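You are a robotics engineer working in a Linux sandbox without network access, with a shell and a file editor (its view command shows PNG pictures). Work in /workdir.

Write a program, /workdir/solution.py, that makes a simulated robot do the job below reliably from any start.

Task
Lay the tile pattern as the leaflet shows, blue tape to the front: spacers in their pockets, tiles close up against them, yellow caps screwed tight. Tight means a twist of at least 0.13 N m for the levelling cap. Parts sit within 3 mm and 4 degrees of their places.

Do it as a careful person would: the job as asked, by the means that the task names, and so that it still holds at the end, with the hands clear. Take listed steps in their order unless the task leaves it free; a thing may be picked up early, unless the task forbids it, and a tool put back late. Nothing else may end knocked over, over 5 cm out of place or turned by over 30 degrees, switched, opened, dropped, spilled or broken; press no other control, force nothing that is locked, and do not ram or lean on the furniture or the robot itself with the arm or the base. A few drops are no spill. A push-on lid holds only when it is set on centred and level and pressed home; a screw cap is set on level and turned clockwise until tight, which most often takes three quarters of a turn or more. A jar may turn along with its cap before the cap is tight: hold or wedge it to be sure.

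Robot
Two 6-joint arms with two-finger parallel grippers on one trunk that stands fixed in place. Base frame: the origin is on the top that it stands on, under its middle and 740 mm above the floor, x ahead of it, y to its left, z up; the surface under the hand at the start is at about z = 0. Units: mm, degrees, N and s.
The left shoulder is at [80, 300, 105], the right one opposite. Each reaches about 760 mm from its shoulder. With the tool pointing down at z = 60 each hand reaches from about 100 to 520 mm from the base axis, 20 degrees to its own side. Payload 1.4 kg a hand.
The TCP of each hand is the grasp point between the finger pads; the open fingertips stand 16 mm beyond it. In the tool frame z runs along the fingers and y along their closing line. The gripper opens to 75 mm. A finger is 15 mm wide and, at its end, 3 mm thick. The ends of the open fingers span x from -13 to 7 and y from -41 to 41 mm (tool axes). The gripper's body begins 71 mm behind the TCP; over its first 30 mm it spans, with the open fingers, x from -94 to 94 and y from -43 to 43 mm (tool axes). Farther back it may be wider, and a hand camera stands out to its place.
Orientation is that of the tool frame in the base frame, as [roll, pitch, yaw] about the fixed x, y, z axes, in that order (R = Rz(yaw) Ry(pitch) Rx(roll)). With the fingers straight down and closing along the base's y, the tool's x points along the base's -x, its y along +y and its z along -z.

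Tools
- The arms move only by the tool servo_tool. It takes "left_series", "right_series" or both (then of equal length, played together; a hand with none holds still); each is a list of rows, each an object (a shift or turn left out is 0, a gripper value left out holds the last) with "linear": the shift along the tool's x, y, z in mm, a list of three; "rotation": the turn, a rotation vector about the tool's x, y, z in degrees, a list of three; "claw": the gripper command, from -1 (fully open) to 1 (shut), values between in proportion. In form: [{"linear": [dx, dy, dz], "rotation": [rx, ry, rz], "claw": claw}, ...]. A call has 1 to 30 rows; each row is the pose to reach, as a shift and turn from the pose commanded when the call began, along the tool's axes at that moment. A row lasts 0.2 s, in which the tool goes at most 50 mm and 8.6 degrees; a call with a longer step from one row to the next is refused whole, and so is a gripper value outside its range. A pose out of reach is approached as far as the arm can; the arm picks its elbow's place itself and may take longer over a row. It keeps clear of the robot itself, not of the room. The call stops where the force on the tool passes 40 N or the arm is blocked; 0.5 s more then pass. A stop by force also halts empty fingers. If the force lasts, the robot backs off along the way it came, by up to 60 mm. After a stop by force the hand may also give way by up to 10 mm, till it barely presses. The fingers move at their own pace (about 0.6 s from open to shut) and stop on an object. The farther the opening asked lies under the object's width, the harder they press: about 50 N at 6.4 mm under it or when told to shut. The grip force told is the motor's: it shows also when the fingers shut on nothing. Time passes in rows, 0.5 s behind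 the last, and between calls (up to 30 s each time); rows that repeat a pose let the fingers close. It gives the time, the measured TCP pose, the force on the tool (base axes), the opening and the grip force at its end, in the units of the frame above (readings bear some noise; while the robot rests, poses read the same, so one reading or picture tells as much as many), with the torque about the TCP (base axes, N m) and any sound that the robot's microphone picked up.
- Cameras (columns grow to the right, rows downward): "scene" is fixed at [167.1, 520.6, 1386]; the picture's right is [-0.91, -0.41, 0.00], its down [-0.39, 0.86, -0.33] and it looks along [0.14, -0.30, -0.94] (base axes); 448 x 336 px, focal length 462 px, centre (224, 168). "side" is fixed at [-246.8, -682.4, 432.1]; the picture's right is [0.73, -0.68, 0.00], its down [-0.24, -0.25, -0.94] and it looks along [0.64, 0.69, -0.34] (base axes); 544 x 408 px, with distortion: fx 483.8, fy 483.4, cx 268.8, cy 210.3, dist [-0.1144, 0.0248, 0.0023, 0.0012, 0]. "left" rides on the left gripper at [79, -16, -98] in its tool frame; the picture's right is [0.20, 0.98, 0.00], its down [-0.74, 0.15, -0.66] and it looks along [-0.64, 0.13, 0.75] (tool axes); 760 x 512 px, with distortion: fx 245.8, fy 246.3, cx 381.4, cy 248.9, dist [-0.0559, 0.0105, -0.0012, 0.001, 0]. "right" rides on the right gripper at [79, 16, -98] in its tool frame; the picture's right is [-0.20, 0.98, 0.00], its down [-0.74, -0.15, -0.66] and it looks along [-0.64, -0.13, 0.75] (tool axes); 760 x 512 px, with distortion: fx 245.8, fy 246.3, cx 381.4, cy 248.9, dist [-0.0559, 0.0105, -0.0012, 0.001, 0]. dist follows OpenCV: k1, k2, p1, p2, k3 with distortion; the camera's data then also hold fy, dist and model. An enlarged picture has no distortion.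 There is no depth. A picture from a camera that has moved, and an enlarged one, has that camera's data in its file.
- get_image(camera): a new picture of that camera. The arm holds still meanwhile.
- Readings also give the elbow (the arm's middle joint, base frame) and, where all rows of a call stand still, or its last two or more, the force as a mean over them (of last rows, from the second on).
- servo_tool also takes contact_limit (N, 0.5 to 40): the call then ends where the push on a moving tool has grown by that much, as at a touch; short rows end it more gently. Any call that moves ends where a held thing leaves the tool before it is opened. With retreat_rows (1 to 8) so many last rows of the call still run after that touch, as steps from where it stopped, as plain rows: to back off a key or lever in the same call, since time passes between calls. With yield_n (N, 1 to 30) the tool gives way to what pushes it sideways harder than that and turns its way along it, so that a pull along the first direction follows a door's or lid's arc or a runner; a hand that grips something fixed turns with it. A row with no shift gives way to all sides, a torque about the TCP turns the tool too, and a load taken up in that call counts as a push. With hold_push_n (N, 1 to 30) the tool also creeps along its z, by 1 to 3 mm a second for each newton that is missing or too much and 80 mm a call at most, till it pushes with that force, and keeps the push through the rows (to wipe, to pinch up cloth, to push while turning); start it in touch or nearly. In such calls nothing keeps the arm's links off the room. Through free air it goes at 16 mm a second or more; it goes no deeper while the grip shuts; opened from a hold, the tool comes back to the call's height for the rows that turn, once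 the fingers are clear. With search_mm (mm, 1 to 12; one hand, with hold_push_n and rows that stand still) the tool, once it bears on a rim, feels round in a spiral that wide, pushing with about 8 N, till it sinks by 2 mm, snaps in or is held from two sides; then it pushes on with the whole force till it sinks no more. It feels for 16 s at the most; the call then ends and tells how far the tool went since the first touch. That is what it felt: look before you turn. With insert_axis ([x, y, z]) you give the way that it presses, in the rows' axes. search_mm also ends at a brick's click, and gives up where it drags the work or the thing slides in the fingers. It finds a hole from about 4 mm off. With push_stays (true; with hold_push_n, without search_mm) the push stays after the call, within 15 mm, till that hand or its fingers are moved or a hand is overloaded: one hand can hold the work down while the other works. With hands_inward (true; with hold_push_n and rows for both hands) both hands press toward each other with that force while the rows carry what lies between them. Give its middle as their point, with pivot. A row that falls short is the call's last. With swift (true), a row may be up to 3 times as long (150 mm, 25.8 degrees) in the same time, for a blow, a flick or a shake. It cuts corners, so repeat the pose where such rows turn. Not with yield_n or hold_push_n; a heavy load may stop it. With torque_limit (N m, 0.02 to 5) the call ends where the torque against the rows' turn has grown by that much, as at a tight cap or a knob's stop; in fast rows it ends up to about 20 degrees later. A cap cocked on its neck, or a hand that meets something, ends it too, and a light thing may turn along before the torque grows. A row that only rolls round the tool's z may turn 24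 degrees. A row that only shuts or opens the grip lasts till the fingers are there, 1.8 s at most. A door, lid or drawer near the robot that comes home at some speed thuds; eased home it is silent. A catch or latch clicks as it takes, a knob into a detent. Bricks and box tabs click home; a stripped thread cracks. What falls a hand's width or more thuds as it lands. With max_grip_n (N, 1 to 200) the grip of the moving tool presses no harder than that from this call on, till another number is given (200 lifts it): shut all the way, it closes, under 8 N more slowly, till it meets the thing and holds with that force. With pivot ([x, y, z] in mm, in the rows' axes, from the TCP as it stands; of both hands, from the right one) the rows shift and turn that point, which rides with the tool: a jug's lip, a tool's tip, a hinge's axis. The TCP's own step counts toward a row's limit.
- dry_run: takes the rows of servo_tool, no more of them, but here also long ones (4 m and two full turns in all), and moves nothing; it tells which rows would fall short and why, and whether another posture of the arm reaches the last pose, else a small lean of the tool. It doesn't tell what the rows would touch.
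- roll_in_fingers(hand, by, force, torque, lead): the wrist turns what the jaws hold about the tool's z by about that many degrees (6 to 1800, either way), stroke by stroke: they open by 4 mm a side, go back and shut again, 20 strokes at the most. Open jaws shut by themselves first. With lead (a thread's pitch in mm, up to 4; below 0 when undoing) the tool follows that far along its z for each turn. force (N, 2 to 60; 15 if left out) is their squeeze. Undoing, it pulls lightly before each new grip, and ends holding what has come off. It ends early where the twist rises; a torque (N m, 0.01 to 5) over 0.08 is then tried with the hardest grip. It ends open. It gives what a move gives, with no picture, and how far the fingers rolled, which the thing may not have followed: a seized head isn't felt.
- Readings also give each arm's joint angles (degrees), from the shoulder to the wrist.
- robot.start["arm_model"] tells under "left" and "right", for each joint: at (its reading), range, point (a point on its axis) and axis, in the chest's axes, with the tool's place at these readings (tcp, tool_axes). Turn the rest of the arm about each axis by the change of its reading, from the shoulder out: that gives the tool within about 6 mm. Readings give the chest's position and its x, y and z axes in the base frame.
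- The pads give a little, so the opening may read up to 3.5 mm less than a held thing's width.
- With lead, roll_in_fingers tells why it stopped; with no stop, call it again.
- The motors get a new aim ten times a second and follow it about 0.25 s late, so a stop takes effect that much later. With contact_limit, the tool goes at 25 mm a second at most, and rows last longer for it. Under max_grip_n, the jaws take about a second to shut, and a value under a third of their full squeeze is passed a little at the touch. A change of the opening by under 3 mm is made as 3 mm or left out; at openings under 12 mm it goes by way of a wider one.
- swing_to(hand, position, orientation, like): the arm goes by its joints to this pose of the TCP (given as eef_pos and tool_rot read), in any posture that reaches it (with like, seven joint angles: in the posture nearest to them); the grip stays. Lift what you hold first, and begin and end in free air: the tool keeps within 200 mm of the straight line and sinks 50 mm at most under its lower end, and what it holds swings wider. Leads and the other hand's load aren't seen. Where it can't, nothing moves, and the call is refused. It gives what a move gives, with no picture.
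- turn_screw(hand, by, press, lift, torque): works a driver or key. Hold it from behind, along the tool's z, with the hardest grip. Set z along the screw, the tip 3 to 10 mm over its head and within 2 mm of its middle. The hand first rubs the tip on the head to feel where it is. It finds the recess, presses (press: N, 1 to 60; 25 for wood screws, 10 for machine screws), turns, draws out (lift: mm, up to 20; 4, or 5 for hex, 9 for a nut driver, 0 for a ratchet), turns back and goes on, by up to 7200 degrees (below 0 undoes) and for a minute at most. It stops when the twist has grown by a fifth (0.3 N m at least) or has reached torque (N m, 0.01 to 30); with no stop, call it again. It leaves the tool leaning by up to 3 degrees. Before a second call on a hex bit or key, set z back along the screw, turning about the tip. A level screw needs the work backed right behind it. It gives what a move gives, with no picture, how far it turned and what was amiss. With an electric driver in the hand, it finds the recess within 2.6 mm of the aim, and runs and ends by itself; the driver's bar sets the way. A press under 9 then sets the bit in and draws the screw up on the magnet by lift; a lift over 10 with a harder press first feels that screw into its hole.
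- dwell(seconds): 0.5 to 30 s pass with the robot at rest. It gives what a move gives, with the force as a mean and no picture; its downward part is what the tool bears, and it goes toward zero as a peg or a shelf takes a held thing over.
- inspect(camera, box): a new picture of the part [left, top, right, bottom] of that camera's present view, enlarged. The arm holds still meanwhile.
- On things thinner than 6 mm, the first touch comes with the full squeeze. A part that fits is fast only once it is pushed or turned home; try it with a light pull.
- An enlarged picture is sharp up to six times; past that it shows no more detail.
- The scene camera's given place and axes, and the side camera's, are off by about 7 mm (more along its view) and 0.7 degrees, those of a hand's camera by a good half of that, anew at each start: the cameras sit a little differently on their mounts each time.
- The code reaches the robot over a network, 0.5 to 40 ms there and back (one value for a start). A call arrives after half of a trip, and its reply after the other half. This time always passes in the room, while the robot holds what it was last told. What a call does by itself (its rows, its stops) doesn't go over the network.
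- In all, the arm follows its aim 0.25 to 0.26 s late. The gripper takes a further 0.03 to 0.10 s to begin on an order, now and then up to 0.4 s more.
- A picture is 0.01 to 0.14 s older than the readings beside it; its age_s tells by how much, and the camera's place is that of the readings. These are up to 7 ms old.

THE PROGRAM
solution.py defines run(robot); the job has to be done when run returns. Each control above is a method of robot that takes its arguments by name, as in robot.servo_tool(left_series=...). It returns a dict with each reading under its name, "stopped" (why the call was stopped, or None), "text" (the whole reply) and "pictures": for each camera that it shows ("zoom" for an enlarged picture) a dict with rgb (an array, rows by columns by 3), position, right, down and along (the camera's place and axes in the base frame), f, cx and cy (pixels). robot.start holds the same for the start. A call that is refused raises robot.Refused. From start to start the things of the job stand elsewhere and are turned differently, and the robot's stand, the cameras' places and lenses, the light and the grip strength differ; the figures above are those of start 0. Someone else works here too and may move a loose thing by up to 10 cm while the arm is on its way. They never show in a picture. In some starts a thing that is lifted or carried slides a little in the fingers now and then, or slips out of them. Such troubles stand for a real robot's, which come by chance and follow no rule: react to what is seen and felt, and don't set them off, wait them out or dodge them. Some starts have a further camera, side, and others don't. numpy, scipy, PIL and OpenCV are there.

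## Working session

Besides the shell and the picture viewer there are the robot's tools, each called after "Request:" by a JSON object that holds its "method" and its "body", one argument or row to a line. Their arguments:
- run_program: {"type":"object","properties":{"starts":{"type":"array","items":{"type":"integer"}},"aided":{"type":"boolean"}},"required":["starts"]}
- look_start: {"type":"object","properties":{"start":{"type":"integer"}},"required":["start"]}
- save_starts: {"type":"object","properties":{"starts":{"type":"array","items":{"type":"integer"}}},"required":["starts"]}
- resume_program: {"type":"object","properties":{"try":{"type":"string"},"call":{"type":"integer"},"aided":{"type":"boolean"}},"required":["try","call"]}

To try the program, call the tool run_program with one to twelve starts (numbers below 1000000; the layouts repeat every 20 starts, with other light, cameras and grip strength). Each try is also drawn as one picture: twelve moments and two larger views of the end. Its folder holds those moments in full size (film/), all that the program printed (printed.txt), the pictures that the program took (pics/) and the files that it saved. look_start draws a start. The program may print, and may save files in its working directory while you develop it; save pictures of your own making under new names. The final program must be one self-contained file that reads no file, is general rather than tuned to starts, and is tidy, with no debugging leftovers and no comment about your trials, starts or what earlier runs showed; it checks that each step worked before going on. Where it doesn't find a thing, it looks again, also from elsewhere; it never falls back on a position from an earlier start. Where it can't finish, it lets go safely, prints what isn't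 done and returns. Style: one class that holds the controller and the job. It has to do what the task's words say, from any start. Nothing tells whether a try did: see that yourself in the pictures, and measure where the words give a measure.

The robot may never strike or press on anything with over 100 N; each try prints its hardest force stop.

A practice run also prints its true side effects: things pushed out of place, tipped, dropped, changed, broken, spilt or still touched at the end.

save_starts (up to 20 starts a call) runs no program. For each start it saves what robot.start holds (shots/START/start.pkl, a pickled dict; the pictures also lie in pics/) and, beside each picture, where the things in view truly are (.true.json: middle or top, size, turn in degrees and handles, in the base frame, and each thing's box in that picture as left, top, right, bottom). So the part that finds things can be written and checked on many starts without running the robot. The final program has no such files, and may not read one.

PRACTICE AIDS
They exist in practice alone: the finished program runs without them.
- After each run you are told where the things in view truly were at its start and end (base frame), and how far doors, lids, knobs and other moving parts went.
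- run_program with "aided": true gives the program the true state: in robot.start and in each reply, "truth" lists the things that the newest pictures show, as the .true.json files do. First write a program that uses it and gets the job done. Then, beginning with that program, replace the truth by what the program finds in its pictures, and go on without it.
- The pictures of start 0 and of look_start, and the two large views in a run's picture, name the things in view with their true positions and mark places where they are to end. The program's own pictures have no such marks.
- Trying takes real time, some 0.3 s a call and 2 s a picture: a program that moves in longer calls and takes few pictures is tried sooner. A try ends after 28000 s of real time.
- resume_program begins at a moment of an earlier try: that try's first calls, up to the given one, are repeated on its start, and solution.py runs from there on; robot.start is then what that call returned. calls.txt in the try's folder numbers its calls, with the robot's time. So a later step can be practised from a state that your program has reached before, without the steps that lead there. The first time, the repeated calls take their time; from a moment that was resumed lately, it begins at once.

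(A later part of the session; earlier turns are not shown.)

```bash
cd /workdir && sed -n 860,1230p solution.py
```

```text
            arm.goal = np.where(moves, angles, arm.goal)
            commands.append(arm.goal + arm.sag + arm.drive * (FRICTION + BACKLASH))
        arm.play = arm.drive * BACKLASH
        self.send(arm, chain(arm, np.clip(commands, arm.limits[:, 0] + 0.1, arm.limits[:, 1] - 0.1))[0], **options)

    def trim(self, arm, gain=1.0):
        """Learns from where the joints came to rest in free air."""
        lag = arm.goal + arm.play - arm.motors
        if np.abs(lag).max() < 2.5:
            arm.sag = np.clip(arm.sag + gain * lag, -2, 2)
        else:
            arm.command = chain(arm, (arm.motors + arm.sag + arm.drive * FRICTION)[None])[0][0]
            arm.goal = arm.motors - arm.play

    def joints_for(self, arm, poses, near=None, slack=1):
        angles, room = solve_leaning(arm, np.array(poses), near)
        if room.min() < -slack:
            raise RuntimeError("a pose is out of reach")
        return np.clip(angles, arm.limits[:, 0] + 0.4, arm.limits[:, 1] - 0.4)

    def move(self, arm, *targets, step=10, **options):
        """Straight moves from pose to pose."""
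        poses = [true_chain(arm, arm.goal[None])[0][0]]
        for target in targets:
            change = untwist(inv(poses[-1]) @ target)
            poses += list(between(poses[-1], target, int(max(norm(change[:3]) / step, norm(change[3:]) / 6)) + 1))
        self.follow(arm, self.joints_for(arm, poses[1:], arm.goal, 4), **options)

    def miss(self, arm, target):
        """The fingertips' shift and turn from where they would be at the target."""
        return untwist(frame(z=-FINGERTIP) @ inv(target) @ self.hand(arm) @ frame(z=FINGERTIP))

    def aim(self, arm, target, within, **options):
        """Comes down on the target till the fingertips are that near; the joints take the same way each time."""
        if strain(arm, target[None])[0] == np.inf and solve(arm, target[None], arm.goal)[1][0] < 0.3:
            raise RuntimeError("a pose is out of reach")
        height = max(self.hand(arm)[2, 3] - target[2, 3], 6)
        for _ in range(4):
            path = self.joints_for(arm, [frame(z=z) @ target for z in np.r_[np.arange(height, 7, -12), 6, 6, 6, 3, 0]], arm.goal, 12)
            path[:-3] += SWERVE
            self.follow(arm, path, **options)
            miss = self.miss(arm, target)
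            if norm(miss[:3]) < within and norm(miss[3:]) < 0.7 * within:
                return
            if norm(miss[:3]) > 12:
                raise RuntimeError("the hand is held up")
            self.trim(arm, 0.5)
            height = 6

    def travel(self, arm, target, **options):
        """Up, across above everything, and down to the target."""
        if self.active not in (None, arm):
            self.park(self.active)
        self.active = arm
        here = self.hand(arm)
        hanging = max(FINGERTIP, norm(arm.held.in_hand[:3, 3])) + 8 if arm.held else FINGERTIP
        level = self.level + HEIGHT["spacer"] + 14 + hanging
        tops = np.array([frame(z=max(level - pose[2, 3], 0)) @ pose for pose in (here, target)])
        rise = self.joints_for(arm, between(here, tops[0], int((tops[0, 2, 3] - here[2, 3]) / 14) + 1), arm.motors, 20)
        fall = self.joints_for(arm, [tops[1], *between(tops[1], target, int((tops[1, 2, 3] - target[2, 3]) / 14) + 1)], None, 12)
        change = fall[0] - rise[-1]
        count = int(max(norm(tops[1, :3, 3] - tops[0, :3, 3]) / 34, np.abs(change).max() / 7)) + 2
        share = np.linspace(0, 1, count + 1)[1:-1]
        share -= 0.07 * np.sin(2 * np.pi * share)
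        swing = rise[-1] + share[:, None] * change
        poses = true_chain(arm, swing)[0]
        outward = poses[:, :2, 3] - arm.foot[:2]
        radii = norm(outward, axis=1)
        bulge = (1 - np.cos(np.radians(change[0] / 2))) * 4 * share * (1 - share) * radii
        poses[:, :2, 3] += np.maximum(-bulge, 10 - clearance(arm, swing))[:, None] * outward / radii[:, None]
        poses[:, 2, 3] = tops[0, 2, 3] + share * (tops[1, 2, 3] - tops[0, 2, 3])
        across, room = solve_leaning(arm, poses, swing)
        self.follow(arm, np.r_[rise, np.where(room[:, None] > -1, across, swing), fall], **options)
        self.trim(arm, 0.4)

    def park(self, arm):
        """Takes the arm out of the other one's way."""
        self.active = arm
        self.travel(arm, frame(*arm.foot[:2], 150, 25 * SIDE[arm.name]) @ frame(x=250) @ DOWN)
        self.active = None

    def set_fingers(self, arm, opening, **options):
        self.send(arm, [arm.command], opening, **options)

    # Looking

    def look(self, arm, points=None):
        """A picture from the hand: the whole of it, or the part that shows these points, enlarged."""
        camera = self.hand(arm) @ arm.camera
        if points is None:
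            picture = self.robot.get_image(camera=arm.name)["pictures"][arm.name]
        else:
            pixels, size = project(arm.lens, apply(inv(camera), points)), arm.lens.size
            extent = size * np.clip((np.ptp(pixels, axis=0) / size).max(), 1 / 5, 0.9)
            corner = np.clip((pixels.min(0) + pixels.max(0) - extent) / 2, 0, size - extent)
            box = np.r_[corner, corner + extent].round().tolist()
            picture = self.robot.inspect(camera=arm.name, box=box)["pictures"]["zoom"]
        return make_view(picture, camera, posed(gripper_solids(self.opening(arm)), inv(arm.camera)))

    def look_closely(self, arm, kind, *poses, margin=8):
        cloud = SHAPES[kind].cloud
        box = grid(*zip(cloud.min(0) - [margin, margin, 0], cloud.max(0) + [margin, margin, 0]))
        return self.look(arm, np.concatenate([apply(pose, box) for pose in poses]))

    def outlook(self, arm, spot, turn=0):
        """A pose from which the camera sees this spot clear of the fingers, or None."""
        point, choices = np.r_[spot, self.level], grid(span(100, 20), np.arange(0, 26, 5))
        toward = bearing(point - arm.foot)
        poses = yawed(toward + choices[:, 0]) @ pitched(-choices[:, 1]) @ DOWN
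        poses[:, :3, 3] = point - poses[:, :3, :3] @ (arm.camera[:3, 3] + 230 * np.array([-0.33, 0, 0.944]))
        cost = strain(arm, poses) + choices[:, 1] + 0.12 * np.abs(choices[:, 0] - turn)
        cost[poses[:, 2, 3] < self.level + 70] = np.inf
        return poses[cost.argmin()] if cost.min() < np.inf else None

    # Calibrating

    def find_board(self):
        """Finds the board in the scene camera's picture, or else with the hands' cameras."""
        def views():
            picture = self.robot.get_image(camera="scene")["pictures"]["scene"]
            yield make_view(picture, camera_pose(picture))
            for spot, arm in itertools.product(grid([300, 400], [0, 120, -120]), self.arms.values()):
                pose = self.outlook(arm, spot)
                if pose is not None:
                    self.travel(arm, pose)
                    yield self.look(arm)

        for view in views():
            fit = board_by_its_tape(view, self.level)
            if fit and fit.quality > 0.35:
                self.board = levelled(fit.pose)
                return
        raise RuntimeError("the board is not to be seen")

    def find_fingers(self, arm):
        """Learns how the camera sits on the hand from a picture of the open fingers."""
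        hand = self.hand(arm)
        view = self.look(arm, apply(hand, grid([-12, 16], [-52, 52], [0, 24])))
        view.solids = []
        offsets = grid(span(12, 1.2), span(11, 1.2), span(14, 1.2), [0], [0], [0])
        fingers = [(finger_shape(self.opening(arm)), np.eye(4))]
        fit = locate([view], fingers, hand, offsets, 1.2, [8, 8, 8, 0.03, 0.03, 0.03], finest=0.4)
        if fit and fit.quality > 0.42:
            arm.camera, arm.fingers_found = inv(twist(fit.offset)) @ arm.camera, True

    def calibrate_arm(self, arm):
        """Looks at the board from various postures and fits the arm's model to what it saw."""
        for number, (turn, lean, roll, height, back) in enumerate(POSTURES):
            toward = bearing(self.board[:3, 3] - arm.foot)
            above = frame(*self.board[:3, 3] + [0, 0, height], toward)
            poses = np.array([above @ frame(x=-nearer, yaw=-turn * SIDE[arm.name]) @ twist([-back, 0, 0, roll, -lean - more, 0]) @ DOWN
                              for more in (0, 8, 16) for nearer in range(0, 220, 10)])
            usable = strain(arm, poses) < np.inf
            if not usable.any():
                continue
            self.travel(arm, poses[usable.argmax()], opening=FULL_OPENING)
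            if number > 1 and not arm.fingers_found:
                self.find_fingers(arm)
            view = self.look(arm)
            if len(arm.sightings) < 3:
                offsets = grid(span(60, 7), span(60, 7), span(12, 12), span(4, 4), span(4, 4), span(9, 3))
                fit = locate([view], alone("board"), self.board, offsets, 7, [40, 40, 20, 5, 5, 6], tries=6, finest=1.5)
            else:
                offsets = grid(span(18, 4), span(18, 4), span(8, 8), span(2, 2), span(2, 2), span(3, 1.5))
                fit = locate([view], alone("board"), self.board, offsets, 4, [15, 15, 10, 2, 2, 3], finest=1.5)
            if fit and fit.quality > 0.4:
                doubt = np.hypot(fit.doubt, [0.4, 0.4, 0.4, 0.08, 0.08, 0.08])
                arm.sightings.append(Record(angles=arm.motors - arm.play, board=inv(view.pose) @ fit.pose, doubt=doubt))
                self.board = calibrate(self.arms.values(), self.board)
                self.level = self.board[2, 3]
        if not is_calibrated(arm):
            raise RuntimeError(f"the {arm.name} arm can't be calibrated")

    # Finding the parts

    def survey(self, spot, turn=0):
        """Notes the parts that can be seen about this spot."""
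        arm = self.arms["left" if spot[1] > 0 else "right"]
        pose = self.outlook(arm, spot, turn)
        if pose is None:
            return
        self.travel(arm, pose, opening=FULL_OPENING)
        view, noted = self.look(arm), []
        if any(hint.sure and norm(spot - hint.pose[:2, 3]) < 220 for hint in self.hints):
            self.note_strays(arm, view, spot)
        for found in parts_in(view, self.level - BOARD_THICKNESS):
            near = [part for part in self.parts if same_spot(part, found)]
            known = min(near, key=lambda part: norm(part.pose[:2, 3] - found.pose[:2, 3]), default=None)
            if known is None and not found.sure:
                self.hints.append(found)
            elif known is None:
                self.parts.append(found)
                noted.append(found)
            elif found.sure and not known.slot and not known.stray and not any(known is part for part in noted):
                add_hues(known, found.hues)
                if found.clarity > 0.9 * known.clarity:
                    known.pose, known.clarity = found.pose, found.clarity
                noted.append(known)

    def note_strays(self, arm, view, spot):
        """Takes enlarged looks at what may be a lost part; that may have fallen over, or lie on something."""
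        for part in self.parts:
            if part.stray and not part.slot and norm(part.pose[:2, 3] - spot) < 40:
                add_hues(part, glaze_hues(view, part.pose))
        over_board = (np.abs(apply(inv(self.board), np.r_[spot, 0]))[:2] < [168, 115]).all()
        looks = []
        for kind, guess in likely_places(view, self.level if over_board else self.level - BOARD_THICKNESS, spot, 105):
            if kind in self.missing_kinds() and looks.count(kind) < 4 and not any(lies_at(part, kind, guess) for part in self.parts):
                looks.append(kind)
                zoom = self.look_closely(arm, kind, guess, margin=25)
                pose = locate_fallen(zoom, kind, guess)
                if pose is not None and not any(lies_at(part, kind, pose) for part in self.parts):
                    self.parts.append(seen_part(zoom, kind, pose, True, 0, stray=True))

    def is_doubtful(self, part):
        """Whether a loose part was seen at this very spot twice before, and could not be had."""
        return not part.slot and sum(norm(part.pose[:2, 3] - spot) < 8 for spot in self.letdowns) > 1

    def count(self, sort):
        return sum(sort_of(part) == sort and not self.is_doubtful(part) for part in self.parts)

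    def missing(self):
        return [sort for sort, count in STOCK.items() if self.count(sort) < count]

    def missing_kinds(self):
        return {sort if sort in GRIP else "tile" for sort in self.missing()}

    def forget(self, *parts):
        """These parts are not where they were; the search for them begins there."""
        for part in parts:
            self.parts = [other for other in self.parts if other is not part]
            part.clarity = len(self.letdowns) + 1
            self.hints.append(part)
            self.letdowns.append(part.pose[:2, 3])
        self.stock_known = False

    def review_colours(self):
        """Glare makes a glaze look pale, so pale tiles get a look from both sides while there are too many of them."""
        for turn, part in itertools.product((70, -70), self.parts):
            if sort_of(part) == "cream" and not part.slot and turn not in part.sides and self.count("cream") > STOCK["cream"]:
                part.sides.append(turn)
                self.survey(part.pose[:2, 3], turn)

    def search(self, turn):
        """Looks till no part is missing: from three sides where there are hints of one, then from one side everywhere."""
        kinds = self.missing_kinds()
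        hints = [hint for hint in self.hints if hint.kind in kinds]
        hints = [hint for hint in hints if hint.sure] or [hint for hint in hints if not any(same_spot(hint, part) for part in self.parts)]
        spots = np.array([hint.pose[:2, 3] for hint in hints]).reshape(-1, 2)
        first = list(spots[peaks(spots, np.array([hint.clarity for hint in hints]), 60, 4)])
        kin = [part.pose[:2, 3] for part in self.parts if part.kind in kinds and not self.on_board(part)]
        middle = first[0] if first else np.mean(kin, 0) if kin else self.board[:2, 3]
        everywhere = sorted(grid([240, 370, 500], self.board[1, 3] + span(420, 140)), key=lambda spot: norm(spot - middle))
        for side, spot in [*itertools.product((0, 65, -65), first), *itertools.product([0], everywhere)]:
            self.review_colours()
            if self.missing():
                self.survey(spot, turn + side)

    def take_stock(self, step):
        """Searches once for whatever is missing, and again from other sides for what this step needs."""
        def lacking():
            return {slot.sort for slot in step if not slot.part} - {sort_of(part) for part in self.parts if not part.slot}

        for turn in (0, 70, -70, 35, -35):
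            if lacking() or not self.stock_known:
                self.search(turn)
                self.stock_known = True
        if lacking():
            raise LookupError(f"a {step[0].kind} is nowhere to be seen")
        if not self.missing():
            self.hints = []

    # Seeing things close by

    def on_board(self, part):
        return part.in_hand is None and (np.abs(inv(self.board) @ part.pose[:, 3])[:2] < [168, 115]).all()

    def blockers(self, *ignored):
        """The solids of all parts but these."""
        others = [part for part in self.parts if not any(part is one for one in ignored)]
        return [planes for part in others for planes in posed(SHAPES[part.kind].solids, part.pose)]

    def sight_board(self, views, ignored=None):
        """Finds the board anew, with what lies on it, as seen from where the hand is now."""
        riders = [part for part in self.parts if self.on_board(part)]
        shown = [part for part in riders if part is not ignored]
        pieces = alone("board") + [(SHAPES[part.kind], inv(self.board) @ part.pose) for part in shown]
        best = Record(quality=0.25, pose=None)
        for reach, grain, lift, tilt in ((6, 2, 4, 1), (24, 4, 12, 2), (110, 6, 8, 2)):
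            if best.quality < (0.5 if reach < 100 else 0.38):
                offsets = grid(span(reach, grain), span(reach, grain), span(lift, max(grain, 3)), [0], [0], span(reach / 5, grain / 2))
                spread = [reach, reach, lift, tilt, tilt, reach / 4]
                fit = locate(views, pieces, self.board, offsets, grain, spread, self.blockers(*shown), tries=2 * tilt, finest=0.7)
                best = fit if fit and fit.quality > best.quality + 0.04 else best
        if best.pose is None:
            raise RuntimeError("the board is not where it was")
        for part in riders:
            part.pose = best.pose @ inv(self.board) @ part.pose
        self.board = best.pose

    def sight_part(self, views, part, reach, tilt=1.0, level=None):
        """Finds a part that lies within reach of where it is thought to be, or flat at this level over the board."""
        kind, grain = part.kind, max(1.5, reach / 7)
        guess, lift = (part.pose, 4) if level is None else (self.board @ levelled(inv(self.board) @ part.pose, level), 0.3)
        turn = {"tile": 0.7 * reach, "spacer": 1.5 * reach, "cap": 0.01}[kind]
        tilts = span(2 * tilt, 5)
        offsets = grid(span(reach, grain), span(reach, grain), span(lift * reach / 8, 2 * grain), tilts, tilts, span(turn, 2 * grain))
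        spread = np.array([reach, reach, lift, tilt, tilt, turn])
        blockers = self.blockers(part) + posed(SHAPES["board"].solids, self.board) * (level is not None)
        fit = locate(views, alone(kind), guess, offsets, grain, spread, blockers, tries=3)
        if not fit or fit.quality < (0.4 if norm(fit.offset[:2]) < 8 else 0.55):
            return False
        part.pose = polish(views, alone(kind), fit, guess, spread, blockers).pose
        return True

    def sight_held(self, arm, views):
        """Finds how the held part sits in the fingers."""
        part, hand = arm.held, self.hand(arm)
        pinch = frame(z=GRIP[part.kind].tips + 4, yaw=bearing(inv(part.in_hand)[:3, 1]) - 90)
        spin = {"tile": 1, "spacer": 10, "cap": 0.01}[part.kind]
        pieces, guess, spread = [(SHAPES[part.kind], inv(pinch))], hand @ part.in_hand @ pinch, np.array([5, 2, 5, 1.5, 8, spin])
        offsets = grid(span(9, 1.5), span(3, 1.5), np.arange(-9, 4, 1.5), [0], span(15, 3.75), span(spin, 5))
        blockers = self.blockers(part) + posed(SHAPES["board"].solids, self.board)
        searches = ((offsets[offsets[:, 4] == 0], 1), (offsets, 1.5))
        fit = best_of(locate(views, pieces, guess, starts, grain, spread, blockers, tries=3) for starts, grain in searches)
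        if not fit or fit.quality < 0.3:
            raise RuntimeError(f"the {part.kind} is not seen in the fingers")
        part.pose = polish(views, pieces, fit, guess, spread, blockers).pose @ inv(pinch)
        part.in_hand = inv(hand) @ part.pose
        self.confirm_colour(views[0], part)

    def confirm_colour(self, view, part):
        sort = sort_of(part)
        add_hues(part, glaze_hues(view, part.pose))
        if sort_of(part) != sort:
            raise RuntimeError("the tile has another colour")

    # Planning

    def efforts(self, arm, part, pose, rise, opening, *ignored, grips=None):
        """What each grip on a part at this pose costs the arm, by heading and lean; infinite where it can't be had."""
        grips = grips_on(part.kind) if grips is None else grips
        hands = pose @ grips.reshape(-1, 4, 4)
        if norm(pose[:2, 3] - arm.foot[:2]) > 640:
            return np.full(grips.shape[:-2], np.inf)
        cost = np.maximum(strain(arm, hands), strain(arm, frame(z=rise + 6) @ hands))
        others = [other for other in self.parts if not any(other is one for one in (part, *ignored))]
        rails = SHAPES["board"].cloud[SHAPES["board"].cloud[:, 2] > 5]
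        points = np.concatenate([apply(self.board, rails)] + [apply(other.pose, SHAPES[other.kind].cloud) for other in others])
        tips = grips @ [0, 0, FINGERTIP, 1]
        local = apply(inv(pose), points)
        points = points[(norm(local, axis=1) < 170) & (local[:, 2] > tips[..., 2].min() + 1.5)]
        cost += np.where(in_the_way(hands, opening, points, 1), np.inf, 10.0 * in_the_way(hands, opening, points, 7))
        return cost.reshape(grips.shape[:-2]) + 0.5 * tilt_of(grips @ DOWN) + 0.6 * norm(tips[..., :2], axis=-1)

    def reluctance(self, arm, kind, headings):
        """What speaks against each heading of a grip by this arm, after those that have just failed."""
        tried = [route.heading for route in self.failed_routes if route.arm is arm and route.kind == kind]
        return 2 * (arm is not self.active) + 4 * len(tried) + 8 * np.array([[tried.count(heading)] for heading in range(headings)])

    def route(self, part, start, place, rise):
        """The cheapest way for one arm to carry a part from a pose to a place on the board."""
        grip, best = GRIP[part.kind], Record(cost=np.inf)
        grips = grips_on(part.kind, span(32, 8) if part.stray and part.kind == "tile" else [0])
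        for opening, arm in itertools.product((grip.wide, grip.loose), self.arms.values()):
            taking = self.efforts(arm, part, start, 0, opening, grips=grips) + 30 * (opening < grip.wide)
            taking += self.reluctance(arm, part.kind, len(taking))
            if taking.min() >= best.cost:
                continue
            setting = self.efforts(arm, part, self.board @ place, rise, grip.loose, *self.neighbours(part, place), grips=grips)
            costs = np.array([taking + np.roll(setting, -turn * len(setting) // grip.alike, 0) for turn in range(grip.alike)])
```

```bash
cd /workdir && sed -n 1230,1640p solution.py
```

```text
            costs = np.array([taking + np.roll(setting, -turn * len(setting) // grip.alike, 0) for turn in range(grip.alike)])
            turn, heading, lean = np.unravel_index(costs.argmin(), costs.shape)
            if costs.min() < best.cost:
                best = Record(cost=costs.min(), arm=arm, kind=part.kind, heading=heading, grip=grips[heading, lean],
                              opening=opening, rise=rise, place=place @ frame(yaw=turn * 360 / grip.alike))
        return best

    def neighbours(self, part, place):
        """What a part at this place is meant to lie close to: the laid tiles, or the spacer under a cap."""
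        if part.kind == "tile":
            return [other for other in self.parts if other.kind == "tile" and other.slot]
        middle = (self.board @ place)[:2, 3]
        return [other for other in self.parts if part.kind == "cap" and other.kind == "spacer" and norm(other.pose[:2, 3] - middle) < 5]

    def resting_places(self, part):
        """Free places on the board, or for a cap on a tile, where a part may wait; those between the arms come first."""
        others = [other for other in self.parts if other is not part and self.on_board(other)]
        if part.kind == "cap":
            places = [levelled(inv(self.board) @ other.pose, HEIGHT["tile"]) for other in others if other.kind == "tile" and other.slot]
            others = [other for other in others if other.kind != "tile"]
        elif part.kind == "spacer":
            places = [frame(u, v) for u, v in grid(span(110, 55), span(80, 80)) if abs(u) != 55 or v]
        else:
            places = [frame(u, v, 0, yaw) for u, v, yaw in grid(span(90, 45), [-80, 80], span(20, 20))]
            places += [frame(u, v, 0, yaw) for u, v, yaw in grid([-108, 108], [-55, 0, 55], [60, 90, 120])]
        points = np.concatenate([np.full((1, 3), 1000.0)] + [apply(inv(self.board) @ other.pose, SHAPES[other.kind].cloud) for other in others])
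        size = SHAPES[part.kind].cloud.max(0)[:2]
        places = [place for place in places if (np.abs(apply(inv(place), points))[:, :2] > size + [6, 9]).any(1).all()
                  and (np.abs(apply(place, rectangle(*size, 0)))[:, :2] < [152, 125]).all()]
        return sorted(places, key=lambda place: max(norm((self.board @ place)[:2, 3] - arm.foot[:2]) for arm in self.arms.values()))

    def relay(self, part, slot):
        """The first half of the cheapest way to a slot by a resting place."""
        best, total, count = None, np.inf, 0
        for place in self.resting_places(part):
            first = self.route(part, part.pose, place, 13)
            cost = first.cost + (self.route(part, self.board @ place, slot.place, slot.rise).cost if first.cost < np.inf else 0)
            if cost < total:
                best, total = first, cost
            count += cost < np.inf
            if count == 8:
                break
        return best

    def righting(self, part):
        """The cheapest way to grip a fallen part and to let it go over a resting place, upright enough to land on its foot."""
        grip, leans, best = GRIP[part.kind], np.arange(0, 49, 8), Record(cost=np.inf)
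        waist = frame(*apply(part.pose, [0, 0, WAIST[part.kind].height]), bearing(part.pose[:3, 2]))
        turns = yawed(np.arange(0, 360, 15))[:, None, None]
        grips, drops = grips_across(part.kind, leans[:5]), turns @ grips_across(part.kind, -leans)
        tilt_left = np.abs(tilt_of(part.pose) - leans[:5, None] - leans)
        for opening, arm in itertools.product((grip.wide, grip.loose), self.arms.values()):
            taking = self.efforts(arm, part, waist, 0, opening, grips=grips) + 30 * (opening < grip.wide)
            taking += self.reluctance(arm, part.kind, len(taking))
            for place in self.resting_places(part)[:6] if taking.min() < best.cost else []:
                spot = self.board @ place @ frame(z=38)
                setting = self.efforts(arm, part, spot, 0, grip.loose, grips=drops) + 8 * (spot @ turns)[..., 0, 0]
                costs = taking[..., None] + setting[:, :, None] + 2 * tilt_left
                turn, heading, lean, tip = np.unravel_index(costs.argmin(), costs.shape)
                if costs.min() < best.cost:
                    best = Record(cost=costs.min(), arm=arm, kind=part.kind, heading=heading, opening=opening,
                                  grip=inv(part.pose) @ waist @ grips[heading, lean], release=spot @ drops[turn, heading, tip])
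        return best

    def next_move(self, step):
        """Shares the loose parts out among the open slots; gives a part, its slot in this step and the way to go."""
        slots = [slot for slots in self.steps for slot in slots if slot.part is None and slot.kind == step[0].kind]
        parts = [part for part in self.parts if part.kind == step[0].kind and not part.slot and not has_fallen(part)]
        urgent = [part.stray or self.on_board(part) for part in parts]
        routes = [[self.route(part, part.pose, slot.place, slot.rise) if sort_of(part) == slot.sort else None for part in parts]
                  for slot in slots]
        costs = np.array([[min(route.cost, 100) if route else 1e4 for route in row] for row in routes]).reshape(len(slots), len(parts))
        costs += [150 * self.is_doubtful(part) for part in parts]
        costs -= 200 * np.outer([any(slot is one for one in step) for slot in slots], urgent)
        shares = set(zip(*linear_sum_assignment(costs)))
        moves = [((i, j) not in shares, route.cost < np.inf, not urgent[j], slots[i].place[0, 3] == 0, route.cost, i, j)
                 for i, row in enumerate(routes) for j, route in enumerate(row) if route and any(slots[i] is slot for slot in step)]
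        for *_, cost, i, j in sorted(moves):
            route = routes[i][j] if cost < np.inf else self.relay(parts[j], slots[i])
            if route:
                return parts[j], slots[i] if cost < np.inf else None, route
        wanted = {slot.sort for slot in step if not slot.part}
        self.forget(*[part for part in self.parts if sort_of(part) in wanted and not part.slot])
        raise RuntimeError(f"no {step[0].kind} can be brought to its place")

    def stroke_for(self, slot):
        """The arm that turns a slot's cap best, its grip at the start of a stroke and how far the stroke goes."""
        best = Record(cost=np.inf)
        for arm in self.arms.values():
            costs = self.efforts(arm, slot.part, self.board @ slot.home, 30, GRIP["cap"].loose, *self.neighbours(slot.part, slot.home))
            for count in range(4, 15):
                worst = np.max([np.roll(costs, back, 0) for back in range(count)], 0) - 6 * count + 8 * (arm is not self.active)
                if worst.min() < best.cost:
                    grip = grips_on("cap")[np.unravel_index(worst.argmin(), worst.shape)]
                    best = Record(cost=worst.min(), arm=arm, grip=frame(z=2) @ grip, sweep=15 * (count - 1))
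        if best.cost == np.inf:
            raise RuntimeError("the cap can't be turned")
        return best

    # Taking and setting down

    def take(self, part, route):
        """Grips a part after a close look at it."""
        arm, kind = route.arm, part.kind
        self.travel(arm, frame(z=HEIGHT[kind] - GRIP[kind].tips + 22) @ part.pose @ route.grip, opening=route.opening)
        view = self.look_closely(arm, kind, part.pose, margin=16)
        if not self.sight_part([view], part, *((9, 4) if tilt_of(part.pose) > 5 else (14, 1))):
            self.forget(part)
            raise RuntimeError(f"the {kind} is not where it was")
        self.confirm_colour(view, part)
        self.aim(arm, part.pose @ route.grip, 2)
        self.set_fingers(arm, 0, max_grip_n=200)
        if not self.holds(arm, part):
            self.forget(part)
            raise RuntimeError(f"the fingers missed the {kind}")
        in_hand = inv(self.hand(arm)) @ part.pose
        part.in_hand = frame(y=-apply(in_hand, [0, 0, GRIP[kind].tips])[1]) @ in_hand
        arm.held, arm.taken_at = part, Record(hand=self.hand(arm), pose=self.hand(arm) @ part.in_hand)

    def holds(self, arm, part):
        return -5 < self.opening(arm) - GRIP[part.kind].width < 3

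    def sight_both(self, arm, place):
        """Sees the held part and the board; gives the hand's pose that has the part at the place."""
        part = arm.held
        if not self.holds(arm, part):
            raise RuntimeError(f"the {part.kind} has slipped out of the fingers")
        part.pose = self.hand(arm) @ part.in_hand
        views = [self.look(arm), self.look_closely(arm, part.kind, part.pose, self.board @ place)]
        self.sight_board(views)
        self.sight_held(arm, views[1:])
        return self.board @ place @ inv(part.in_hand)

    def lower(self, arm, place, top, bottom, allowed):
        """Taps the held part down from top to bottom over a place, till the hand gets within allowed of the bottom."""
        part, bias = arm.held, np.zeros(2)
        for attempt in range(12):
            goal = self.sight_both(arm, place) if attempt % 3 == 2 else self.board @ place @ inv(part.in_hand)
            self.move(arm, frame(*bias, top) @ goal, frame(*bias, top) @ goal, frame(*bias, bottom) @ goal, step=5)
            landed = (self.hand(arm) @ part.in_hand - self.board @ place)[:3, 3]
            if landed[2] < bottom + allowed:
                return
            bias = np.clip(bias - 0.5 * landed[:2], -3, 3)
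            self.move(arm, frame(z=top - landed[2]) @ levelled(self.hand(arm) @ part.in_hand) @ inv(part.in_hand))
        raise RuntimeError(f"the {part.kind} does not go down")

    def set_down(self, arm, place, rise):
        """Lowers the held part from that height into a place on the board and lets go once it is down."""
        part = arm.held
        self.travel(arm, frame(z=rise + 5) @ self.board @ place @ inv(part.in_hand))
        self.aim(arm, frame(z=rise) @ self.sight_both(arm, place), 1.6)
        if rise > 20:
            self.lower(arm, place, rise, rise - 11, 4.5)
            rise = min(rise - 11, 13)
        self.lower(arm, place, rise, -4, 6.4)
        self.let_go(arm)
        self.check(arm, part, place[2, 3])

    def let_go(self, arm):
        """Opens the fingers and lifts them clear."""
        part, kind = arm.held, arm.held.kind
        part.pose = self.hand(arm) @ part.in_hand
        self.set_fingers(arm, GRIP[kind].loose)
        arm.held = part.in_hand = None
        self.lift(arm, HEIGHT[kind] - GRIP[kind].tips + 22)

    def lift(self, arm, height):
        self.move(arm, frame(z=height) @ true_chain(arm, arm.goal[None])[0][0])

    def check(self, arm, part, level):
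        """Measures where a part lies on the board, at about this level; looks again from higher up if need be."""
        for reach, tilt in ((6, 3), (14, 6)):
            views = [self.look(arm), self.look_closely(arm, part.kind, part.pose, margin=reach + 2)]
            self.sight_board(views, part)
            if part.kind == "tile" and self.sight_part(views[1:], part, reach, 0.15, level) or self.sight_part(views[1:], part, reach, tilt):
                return
            self.lift(arm, 20)
        if not part.slot:
            self.forget(part)
        raise RuntimeError(f"the {part.kind} is not where it was set down")

    def offset(self, part, place):
        """A part's shift from a place, its turn from it and its tilt."""
        pose = inv(self.board @ place) @ part.pose
        return pose[:3, 3], wrap(yaw_of(pose), 360 / GRIP[part.kind].alike) * (part.kind != "cap"), tilt_of(pose)

    def sits(self, part, place, slack=0):
        shift, turn, tilt = self.offset(part, place)
        return norm(shift[:2]) < 2.4 + slack and shift[2] < 2.2 and abs(turn) < 3.2 + slack and tilt < 3.5 + slack

    # Pushing and screwing home

    def push_home(self, slot):
        """Pushes a tile of an outer row against its spacers with the shut fingers."""
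        part, side, lag = slot.part, np.sign(slot.home[1, 3]), 1.8 if slot.home[0, 3] else 3.5
        for _ in range(6):
            shift, turn, _ = self.offset(part, slot.home)
            gap, slope = side * shift[1], side * np.radians(turn)
            if gap + 45 * slope * -np.sign(slot.home[0, 3] or -slope) < 0.7 and gap < 1.1 and abs(turn) < 2:
                return
            along = np.clip(1040 * slope / max(gap, 0.5), -34, 34)
            way = gap + slope * along + lag
            touch = self.board @ slot.home @ frame(shift[0] + along + np.clip(along, -5, 5), side * (28.6 + gap + slope * along), 1)
            start, near, end = (touch @ frame(y=side * y) for y in (5, 0.5, -way))
            costs = {hand: np.maximum(self.efforts(arm, part, start, 8, 0), self.efforts(arm, part, end, 0, 0)) + 20 * (arm is not self.active)
                     for hand, arm in self.arms.items()}
            hand = min(costs, key=lambda name: costs[name].min())
            if costs[hand].min() == np.inf:
                raise RuntimeError("the tile can't be pushed")
            arm, grip = self.arms[hand], grips_on("tile")[np.unravel_index(costs[hand].argmin(), costs[hand].shape)]
            above = frame(z=26) @ start @ grip
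            if arm is not self.active or norm(untwist(inv(above) @ self.hand(arm)) / [1, 1, 1, 0.3, 0.3, 0.3]) > 90:
                self.travel(arm, above, opening=0)
                self.check(arm, part, 0)
                continue
            self.move(arm, above, opening=0)
            self.aim(arm, start @ grip, 1.6)
            self.move(arm, near @ grip, end @ grip, end @ grip, step=2.5)
            self.move(arm, end @ frame(y=4 * side) @ grip, above)
            part.pose = self.board @ slot.home @ frame(shift[0], side * gap / 3, 0, yaw_of(inv(self.board @ slot.home) @ part.pose) - turn)
            self.check(arm, part, 0)
            lag = min(lag + 0.8, 4)

    def turn_cap(self, stroke, axis, turns, **options):
        """Takes the hand about a cap's axis through these clockwise turns, along the thread; gives the torque on it."""
        poses = [axis @ frame(z=-CAP_PITCH * turn / 360, yaw=-turn) @ stroke.grip for turn in turns]
        self.follow(stroke.arm, self.joints_for(stroke.arm, poses, None, 4), **options)
        return self.reply[stroke.arm.name + "_ft_torque"][2]

    def screw_down(self, slot):
        """Spins a cap down in long strokes with a light grip, then tightens it degree by degree with a firm one."""
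        cap, stroke = slot.part, self.stroke_for(slot)
        arm, heights, drags, stopped = stroke.arm, [np.inf], [], False
        self.travel(arm, frame(z=30) @ self.board @ levelled(inv(self.board) @ cap.pose, yaw=0) @ stroke.grip, opening=GRIP["cap"].loose)
        self.check(arm, cap, None)
        for _ in range(40):
            axis, height = self.board @ levelled(inv(self.board) @ cap.pose, yaw=0), self.offset(cap, slot.home)[0][2]
            if norm(self.miss(arm, axis @ stroke.grip)[:3]) > 2.2:
                self.aim(arm, axis @ stroke.grip, 2)
            if height < 2 and (stopped or height > heights[-1] - 0.4):
                turned = self.tighten(stroke, axis, max(np.median(drags), 0.03))
                if turned < stroke.sweep:
                    break
            elif len(heights) > 5 and height > heights[-5] - 0.8:
                if height > CAP_SEAT - 1.5:
                    cap.slot = slot.part = None
                raise RuntimeError("the cap does not run down")
            else:
                turned, stopped = self.spin(stroke, axis)
            heights.append(height)
            self.set_fingers(arm, GRIP["cap"].loose)
            back = np.r_[np.arange(turned - 10, 0, -20), 0, 0, 0]
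            sunk = frame(z=-min(CAP_PITCH * turned / 360, height))
            drags.append(-self.turn_cap(stroke, sunk @ axis, back, swift=True))
            cap.pose = sunk @ cap.pose
            if not self.sight_part([self.look_closely(arm, "cap", cap.pose)], cap, 5, 2):
                raise RuntimeError("the cap is not seen on its spacer")
        else:
            raise RuntimeError("the cap does not get tight")
        self.set_fingers(arm, GRIP["cap"].loose)
        self.lift(arm, 30)
        self.check(arm, cap, None)

    def spin(self, stroke, axis):
        """One stroke with a grip that slips before it does harm; gives how far it went and whether the twist stopped it."""
        self.set_fingers(stroke.arm, 0, max_grip_n=10)
        turns = np.r_[2, 6, 12, 20, np.linspace(32, stroke.sweep, max(stroke.sweep - 10, 0) // 13)]
        try:
            self.turn_cap(stroke, frame(z=-1) @ axis, turns, swift=True, torque_limit=0.15)
        except RuntimeError as stop:
            if "torque" not in str(stop):
                raise
            heading = bearing((axis @ stroke.grip)[:3, 1]) - bearing(self.hand(stroke.arm)[:3, 1])
            return wrap(heading - 90) + 90, True
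        return stroke.sweep, False

    def tighten(self, stroke, axis, drag):
        """Turns on till the twist, less the wrist's own drag, is enough; gives how far that was."""
        self.set_fingers(stroke.arm, 0, max_grip_n=40)
        turned, twist_felt = 0, 0
        while twist_felt < CAP_TWIST and turned < stroke.sweep:
            turned += 1.2 if twist_felt > 0.04 or turned < 5 else 3
            twist_felt = self.turn_cap(stroke, frame(z=-1) @ axis, [turned] * 4) - drag
            if twist_felt > CAP_TWIST - 0.02:
                twist_felt = np.mean([self.turn_cap(stroke, frame(z=-1) @ axis, [turned]) for _ in range(4)]) - drag
        return turned

    # The job

    def bring(self, part, slot, route):
        """Carries a part along a route, and sees that it sits at its slot's place, if it has one."""
        self.failed_routes.append(route)
        self.take(part, route)
        self.set_down(route.arm, route.place, route.rise)
        if slot:
            if not self.sits(part, slot.place, 3 * (slot.place != slot.home).any()):
                raise RuntimeError(f"the {part.kind} does not sit in its place")
            part.slot, slot.part = slot, part
        self.failed_routes = []

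    def stand_up(self, part, route):
        """Turns a fallen part upright in the air and lets it go just over a resting place, where it is then looked for."""
        self.failed_routes.append(route)
        self.take(part, route)
        self.travel(route.arm, route.release)
        self.let_go(route.arm)
        self.forget(part)

    def finish(self, slot):
        """Pushes or screws a part home, and sees that it sits there."""
        if slot.kind == "cap":
            self.screw_down(slot)
        elif slot.kind == "tile" and slot.home[1, 3]:
            self.push_home(slot)
        if not self.sits(slot.part, slot.home):
            raise RuntimeError(f"the {slot.kind} is not home")
        shift, turn, _ = self.offset(slot.part, slot.home)
        slot.part.pose = self.board @ slot.home @ frame(*shift[:2] / 2, 0, turn / 2)
        slot.done = True

    def put_back(self, arm):
        """Sets the held part down where it was taken."""
        part, taken = arm.held, arm.taken_at
        self.travel(arm, frame(z=14) @ taken.hand)
        self.move(arm, taken.hand, taken.hand, step=5)
        self.let_go(arm)
        part.pose = taken.pose

    def recover(self):
        """Frees both hands after a setback."""
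        for arm in self.arms.values():
            part = arm.held
            if part and self.holds(arm, part):
                self.put_back(arm)
            elif part:
                part.pose, part.in_hand, arm.held = self.hand(arm) @ part.in_hand, None, None
                self.forget(part)
            elif arm is self.active and 3 < self.opening(arm) < 70:
                self.set_fingers(arm, min(self.opening(arm) + 10, FULL_OPENING))

    def persist(self, action, *arguments):
        """Does an action; after a setback, frees the hands and takes it up again."""
        for attempt in range(8):
            try:
                if attempt:
                    self.recover()
                return action(*arguments)
            except (RuntimeError, self.robot.Refused) as setback:
                reason = setback
                print("Setback:", reason)
        raise RuntimeError(reason)

    def advance(self, step):
        """Does the next thing that one of the leaflet's steps needs."""
        unfinished = [slot for slot in step if slot.part and not slot.done]
        if unfinished:
            return self.finish(unfinished[0])
        self.take_stock(step)
        for part in filter(has_fallen, self.parts):
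            route = self.righting(part)
            if route.cost < np.inf:
                return self.stand_up(part, route)
        return self.bring(*self.next_move(step))

    def do_step(self, step):
        for _ in range(6 * len(step)):
            self.persist(self.advance, step)
            if all(slot.done for slot in step):
                return
        raise RuntimeError(f"the {step[0].kind}s don't get to their places")

    def prepare(self):
        """Calibrates both arms and finds the board and the parts."""
        for arm in self.arms.values():
            self.park(arm)
        if self.board is None:
            self.find_board()
        for arm in self.arms.values():
            if not is_calibrated(arm):
                self.calibrate_arm(arm)
            for x, y in ((130, 260), (130, 410), (30, 410), (-70, 410), (-70, 260), (30, 260)):
                self.survey(self.board[:2, 3] + [x, y * SIDE[arm.name]])

    def withdraw(self):
        self.recover()
        for arm in sorted(self.arms.values(), key=lambda arm: arm is not self.active):
            self.park(arm)

    def work(self):
        """Does the job, and tells what is left undone."""
        try:
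            self.persist(self.prepare)
            for step in self.steps:
                self.do_step(step)
        except (RuntimeError, LookupError) as reason:
            print("Gave up:", reason)
        try:
            self.persist(self.withdraw)
        except RuntimeError as reason:
            print("The hands may not be clear:", reason)
        left = [f"{slot.sort} at {slot.home[:2, 3]}" for step in self.steps for slot in step if not slot.done]
        print("Not done: " + ", ".join(left) if left else "All parts are home and the caps are tight.")


def run(robot):
    TileSetter(robot).work()
```

```bash
cd /workdir && ls; ls runs 2>/dev/null | tail -12; cat dev/n.sh; cat dev/build.sh; cat dev/seq.py; cat dev/e7.py
```

```text
__pycache__
dev
pics
runs
shots
solution.py
src
start0
tmp
031_start521
031_start522
031_start531
031_start538
032_start402
032_start403
032_start408
032_start512
032_start515
032_start516
032_start522
032_start538
# sh dev/n.sh RUN from to [all]
cd /workdir; awk -v a=$2 -v b=$3 '{n=substr($1,2)+0} n>=a&&n<=b' runs/$1/notes.txt | (if [ -z "$4" ]; then grep -v "aim x\|  sight\|  check\|  lower"; else cat; fi) | cut -c1-${5:-170}
cd /workdir; cat src/[a-y]_*.py dev/harness.py "$@" > solution.py; python3 -m py_compile solution.py
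import sys, json, glob, os, numpy as np
# python3 dev/seq.py RUN [from to] : pictures in order with the point of the z=24 plane that their middle shows
d='runs/'+sys.argv[1]; a,b=(int(sys.argv[2]),int(sys.argv[3])) if len(sys.argv)>2 else (0,9999)
rows=[l.split() for l in open(d+'/calls.txt')]; calls=[r for r in rows if r[3]!='servo_tool']
files=[f for f in sorted(glob.glob(d+'/pics/*.png'),key=lambda f:int(os.path.basename(f).split('_')[0])) if not os.path.basename(f).startswith('000')]
out=[]; last=0
for f,r in zip(files,calls):
    n=int(r[0]); gap=n-last-1; last=n
    if not a<=n<=b: continue
    c=json.load(open(f[:-3]+'json')); name=os.path.basename(f)[:-4]
    if 'zoom' in name:
        from PIL import Image; w,h=Image.open(f).size
        ray=np.array(c['along'])+np.array(c['right'])*(w/2-c['cx'])/c['f']+np.array(c['down'])*(h/2-c['cy'])/c['f']; p=np.array(c['position']); q=p+ray*(24-p[2])/ray[2]
        out.append('%s%s(%d,%d)'%('.'*gap,name.replace('_zoom','z'),q[0],q[1]))
    else: out.append('%s%s'%('.'*gap,name.replace('_left','L').replace('_right','R')))
print(len(files),len(calls)); print(' '.join(out))
def run(robot):
    j=start_dev(robot,Dev)
    try: j.work(); j.say('end')
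    except Exception: print(traceback.format_exc()[-900:])
    finally: save_log()
```

```bash
cd /workdir && sh dev/n.sh 032_start516 330 440 all 200; python3 dev/seq.py 032_start516 330 440
```

```text
[331 646s]   aim x3 0.8 0.1 1.2 -0.0 0.2 0.0
[332 648s]   lower (13, -4, 6.4) calls 1 -0.7 1.0 -0.1 0.2 -0.0 0.1 F 1.2 -2.0 0.9
[336 650s]   check q 0.59 0.77 -103.4 -60.9 -0.2 -0.1 0.1 -180.0
[341 660s]   aim x4 1.2 -0.5 1.9 0.3 0.2 0.1
[345 664s]   check q 0.37 0.49 -103.0 -58.4 -0.6 0.2 -0.1 177.6
[349 674s]   aim x3 -0.2 -0.3 0.0 0.1 -0.0 0.0
[353 678s]   check q 0.60 0.75 -103.9 -58.6 -0.1 0.1 -0.1 177.9
[355 682s]   aim x1 -0.4 -0.6 -0.3 -0.3 0.1 0.1
[359 686s]   check q 0.61 0.75 -103.9 -58.4 -0.1 0.1 -0.1 177.8
[361 690s]   aim x1 -0.4 -0.5 -1.0 -0.3 0.0 0.0
[365 694s]   check q 0.59 0.76 -103.9 -58.4 -0.1 0.1 -0.1 177.7
[367 698s]   aim x1 -0.4 -1.0 -0.8 -0.1 -0.1 0.1
[371 702s]   check q 0.61 0.76 -103.9 -58.3 -0.1 0.1 -0.0 177.7
[373 706s]   aim x1 -1.0 -0.9 -0.2 -0.2 0.1 0.1
[377 710s]   check q 0.59 0.76 -103.9 -58.3 -0.1 0.1 -0.0 177.8
[377 710s] SETBACK the tile is not home
[379 715s]   aim x1 -0.6 -0.0 -0.5 0.0 -0.1 0.0
[383 718s]   check q 0.61 0.77 -103.9 -58.3 -0.1 0.1 -0.0 177.8
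[386 724s]   aim x2 0.3 -0.0 0.9 0.2 -0.0 0.0
[390 728s]   check q 0.60 0.76 -103.9 -58.3 -0.1 0.1 -0.1 177.8
[392 732s]   aim x1 0.4 -0.7 1.2 -0.2 0.2 0.1
[396 736s]   check q 0.60 0.76 -103.9 -58.3 -0.1 0.1 -0.0 177.9
[398 740s]   aim x1 0.4 -0.3 1.4 0.3 -0.1 0.0
[402 744s]   check q 0.57 0.76 -104.0 -58.2 -0.2 0.2 -0.0 177.9
[404 748s]   aim x1 -0.7 0.1 -0.9 -0.2 -0.3 -0.0
[408 752s]   check q 0.61 0.73 -104.5 -54.3 -0.0 -0.0 0.1 -179.6
[408 752s]   done -0.2 -0.2 0.0 0.2 0.0
[408 752s] bring green 252.2 299.1 left cost 1 lean 0 to 0.0 -59.0 0.0 
[412 762s]   aim x2 0.8 1.4 0.6 -0.2 -0.0 0.2
[413 764s]   took; seen off 1.8 -2.9 -2.6 0.2 -0.5 0.8 width 49.2
[416 769s]   sight q 0.77 0.77 inhand -0.2 0.1 0.3 -0.3 0.0 -0.0 | board 1.2 0.2 -0.4 -0.0 -0.3 -0.4 | off -1.5 1.1 15.9 0.2 0.2 0.5 | F -3.1 3.6 -2.4
[419 779s]   aim x3 -0.1 1.3 -0.2 -0.2 0.0 0.1
[420 781s]   lower (13, -4, 6.4) calls 1 -0.3 -1.0 0.7 -0.1 -0.0 -0.2 F 2.3 -1.5 3.5
[424 783s]   check q 0.50 0.72 0.2 -59.2 -0.3 0.1 0.1 -0.3
[429 793s]   aim x4 0.3 -0.5 -0.4 -0.0 -0.2 0.1
[433 796s]   check q 0.55 0.69 -0.4 -53.5 -0.3 -0.0 0.0 0.1
[433 796s]   done -0.2 0.2 0.0 0.0 0.0
[433 796s] bring cap 406.8 -383.3 right cost 3 lean 0 to -52.0 -27.0 19.1 
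[437 812s]   aim x1 -0.7 0.8 0.9 -0.2 -0.1 -0.0
[438 813s]   took; seen off -0.7 -1.7 0.4 -0.7 0.4 0.0 width 23.8
215 215
......377L 378z(417,-49) .......386L 387z(398,-57) ......395L 396z(400,-59) ....401L 402z(398,-57) ....407L 408z(398,-58) ....413L 414z(398,-58) ....420L 421z(398,-57) ....426L 427z(398,-58) .....433L 434z(398,-57) ....439L 440z(398,-58) ....445L 446z(397,-57) ....452L 453z(398,-58) .455z(271,313) ....460L 461z(403,45) ......468L 469z(401,51) .......478L 479z(389,48) ..482z(393,-390) ...486R
```

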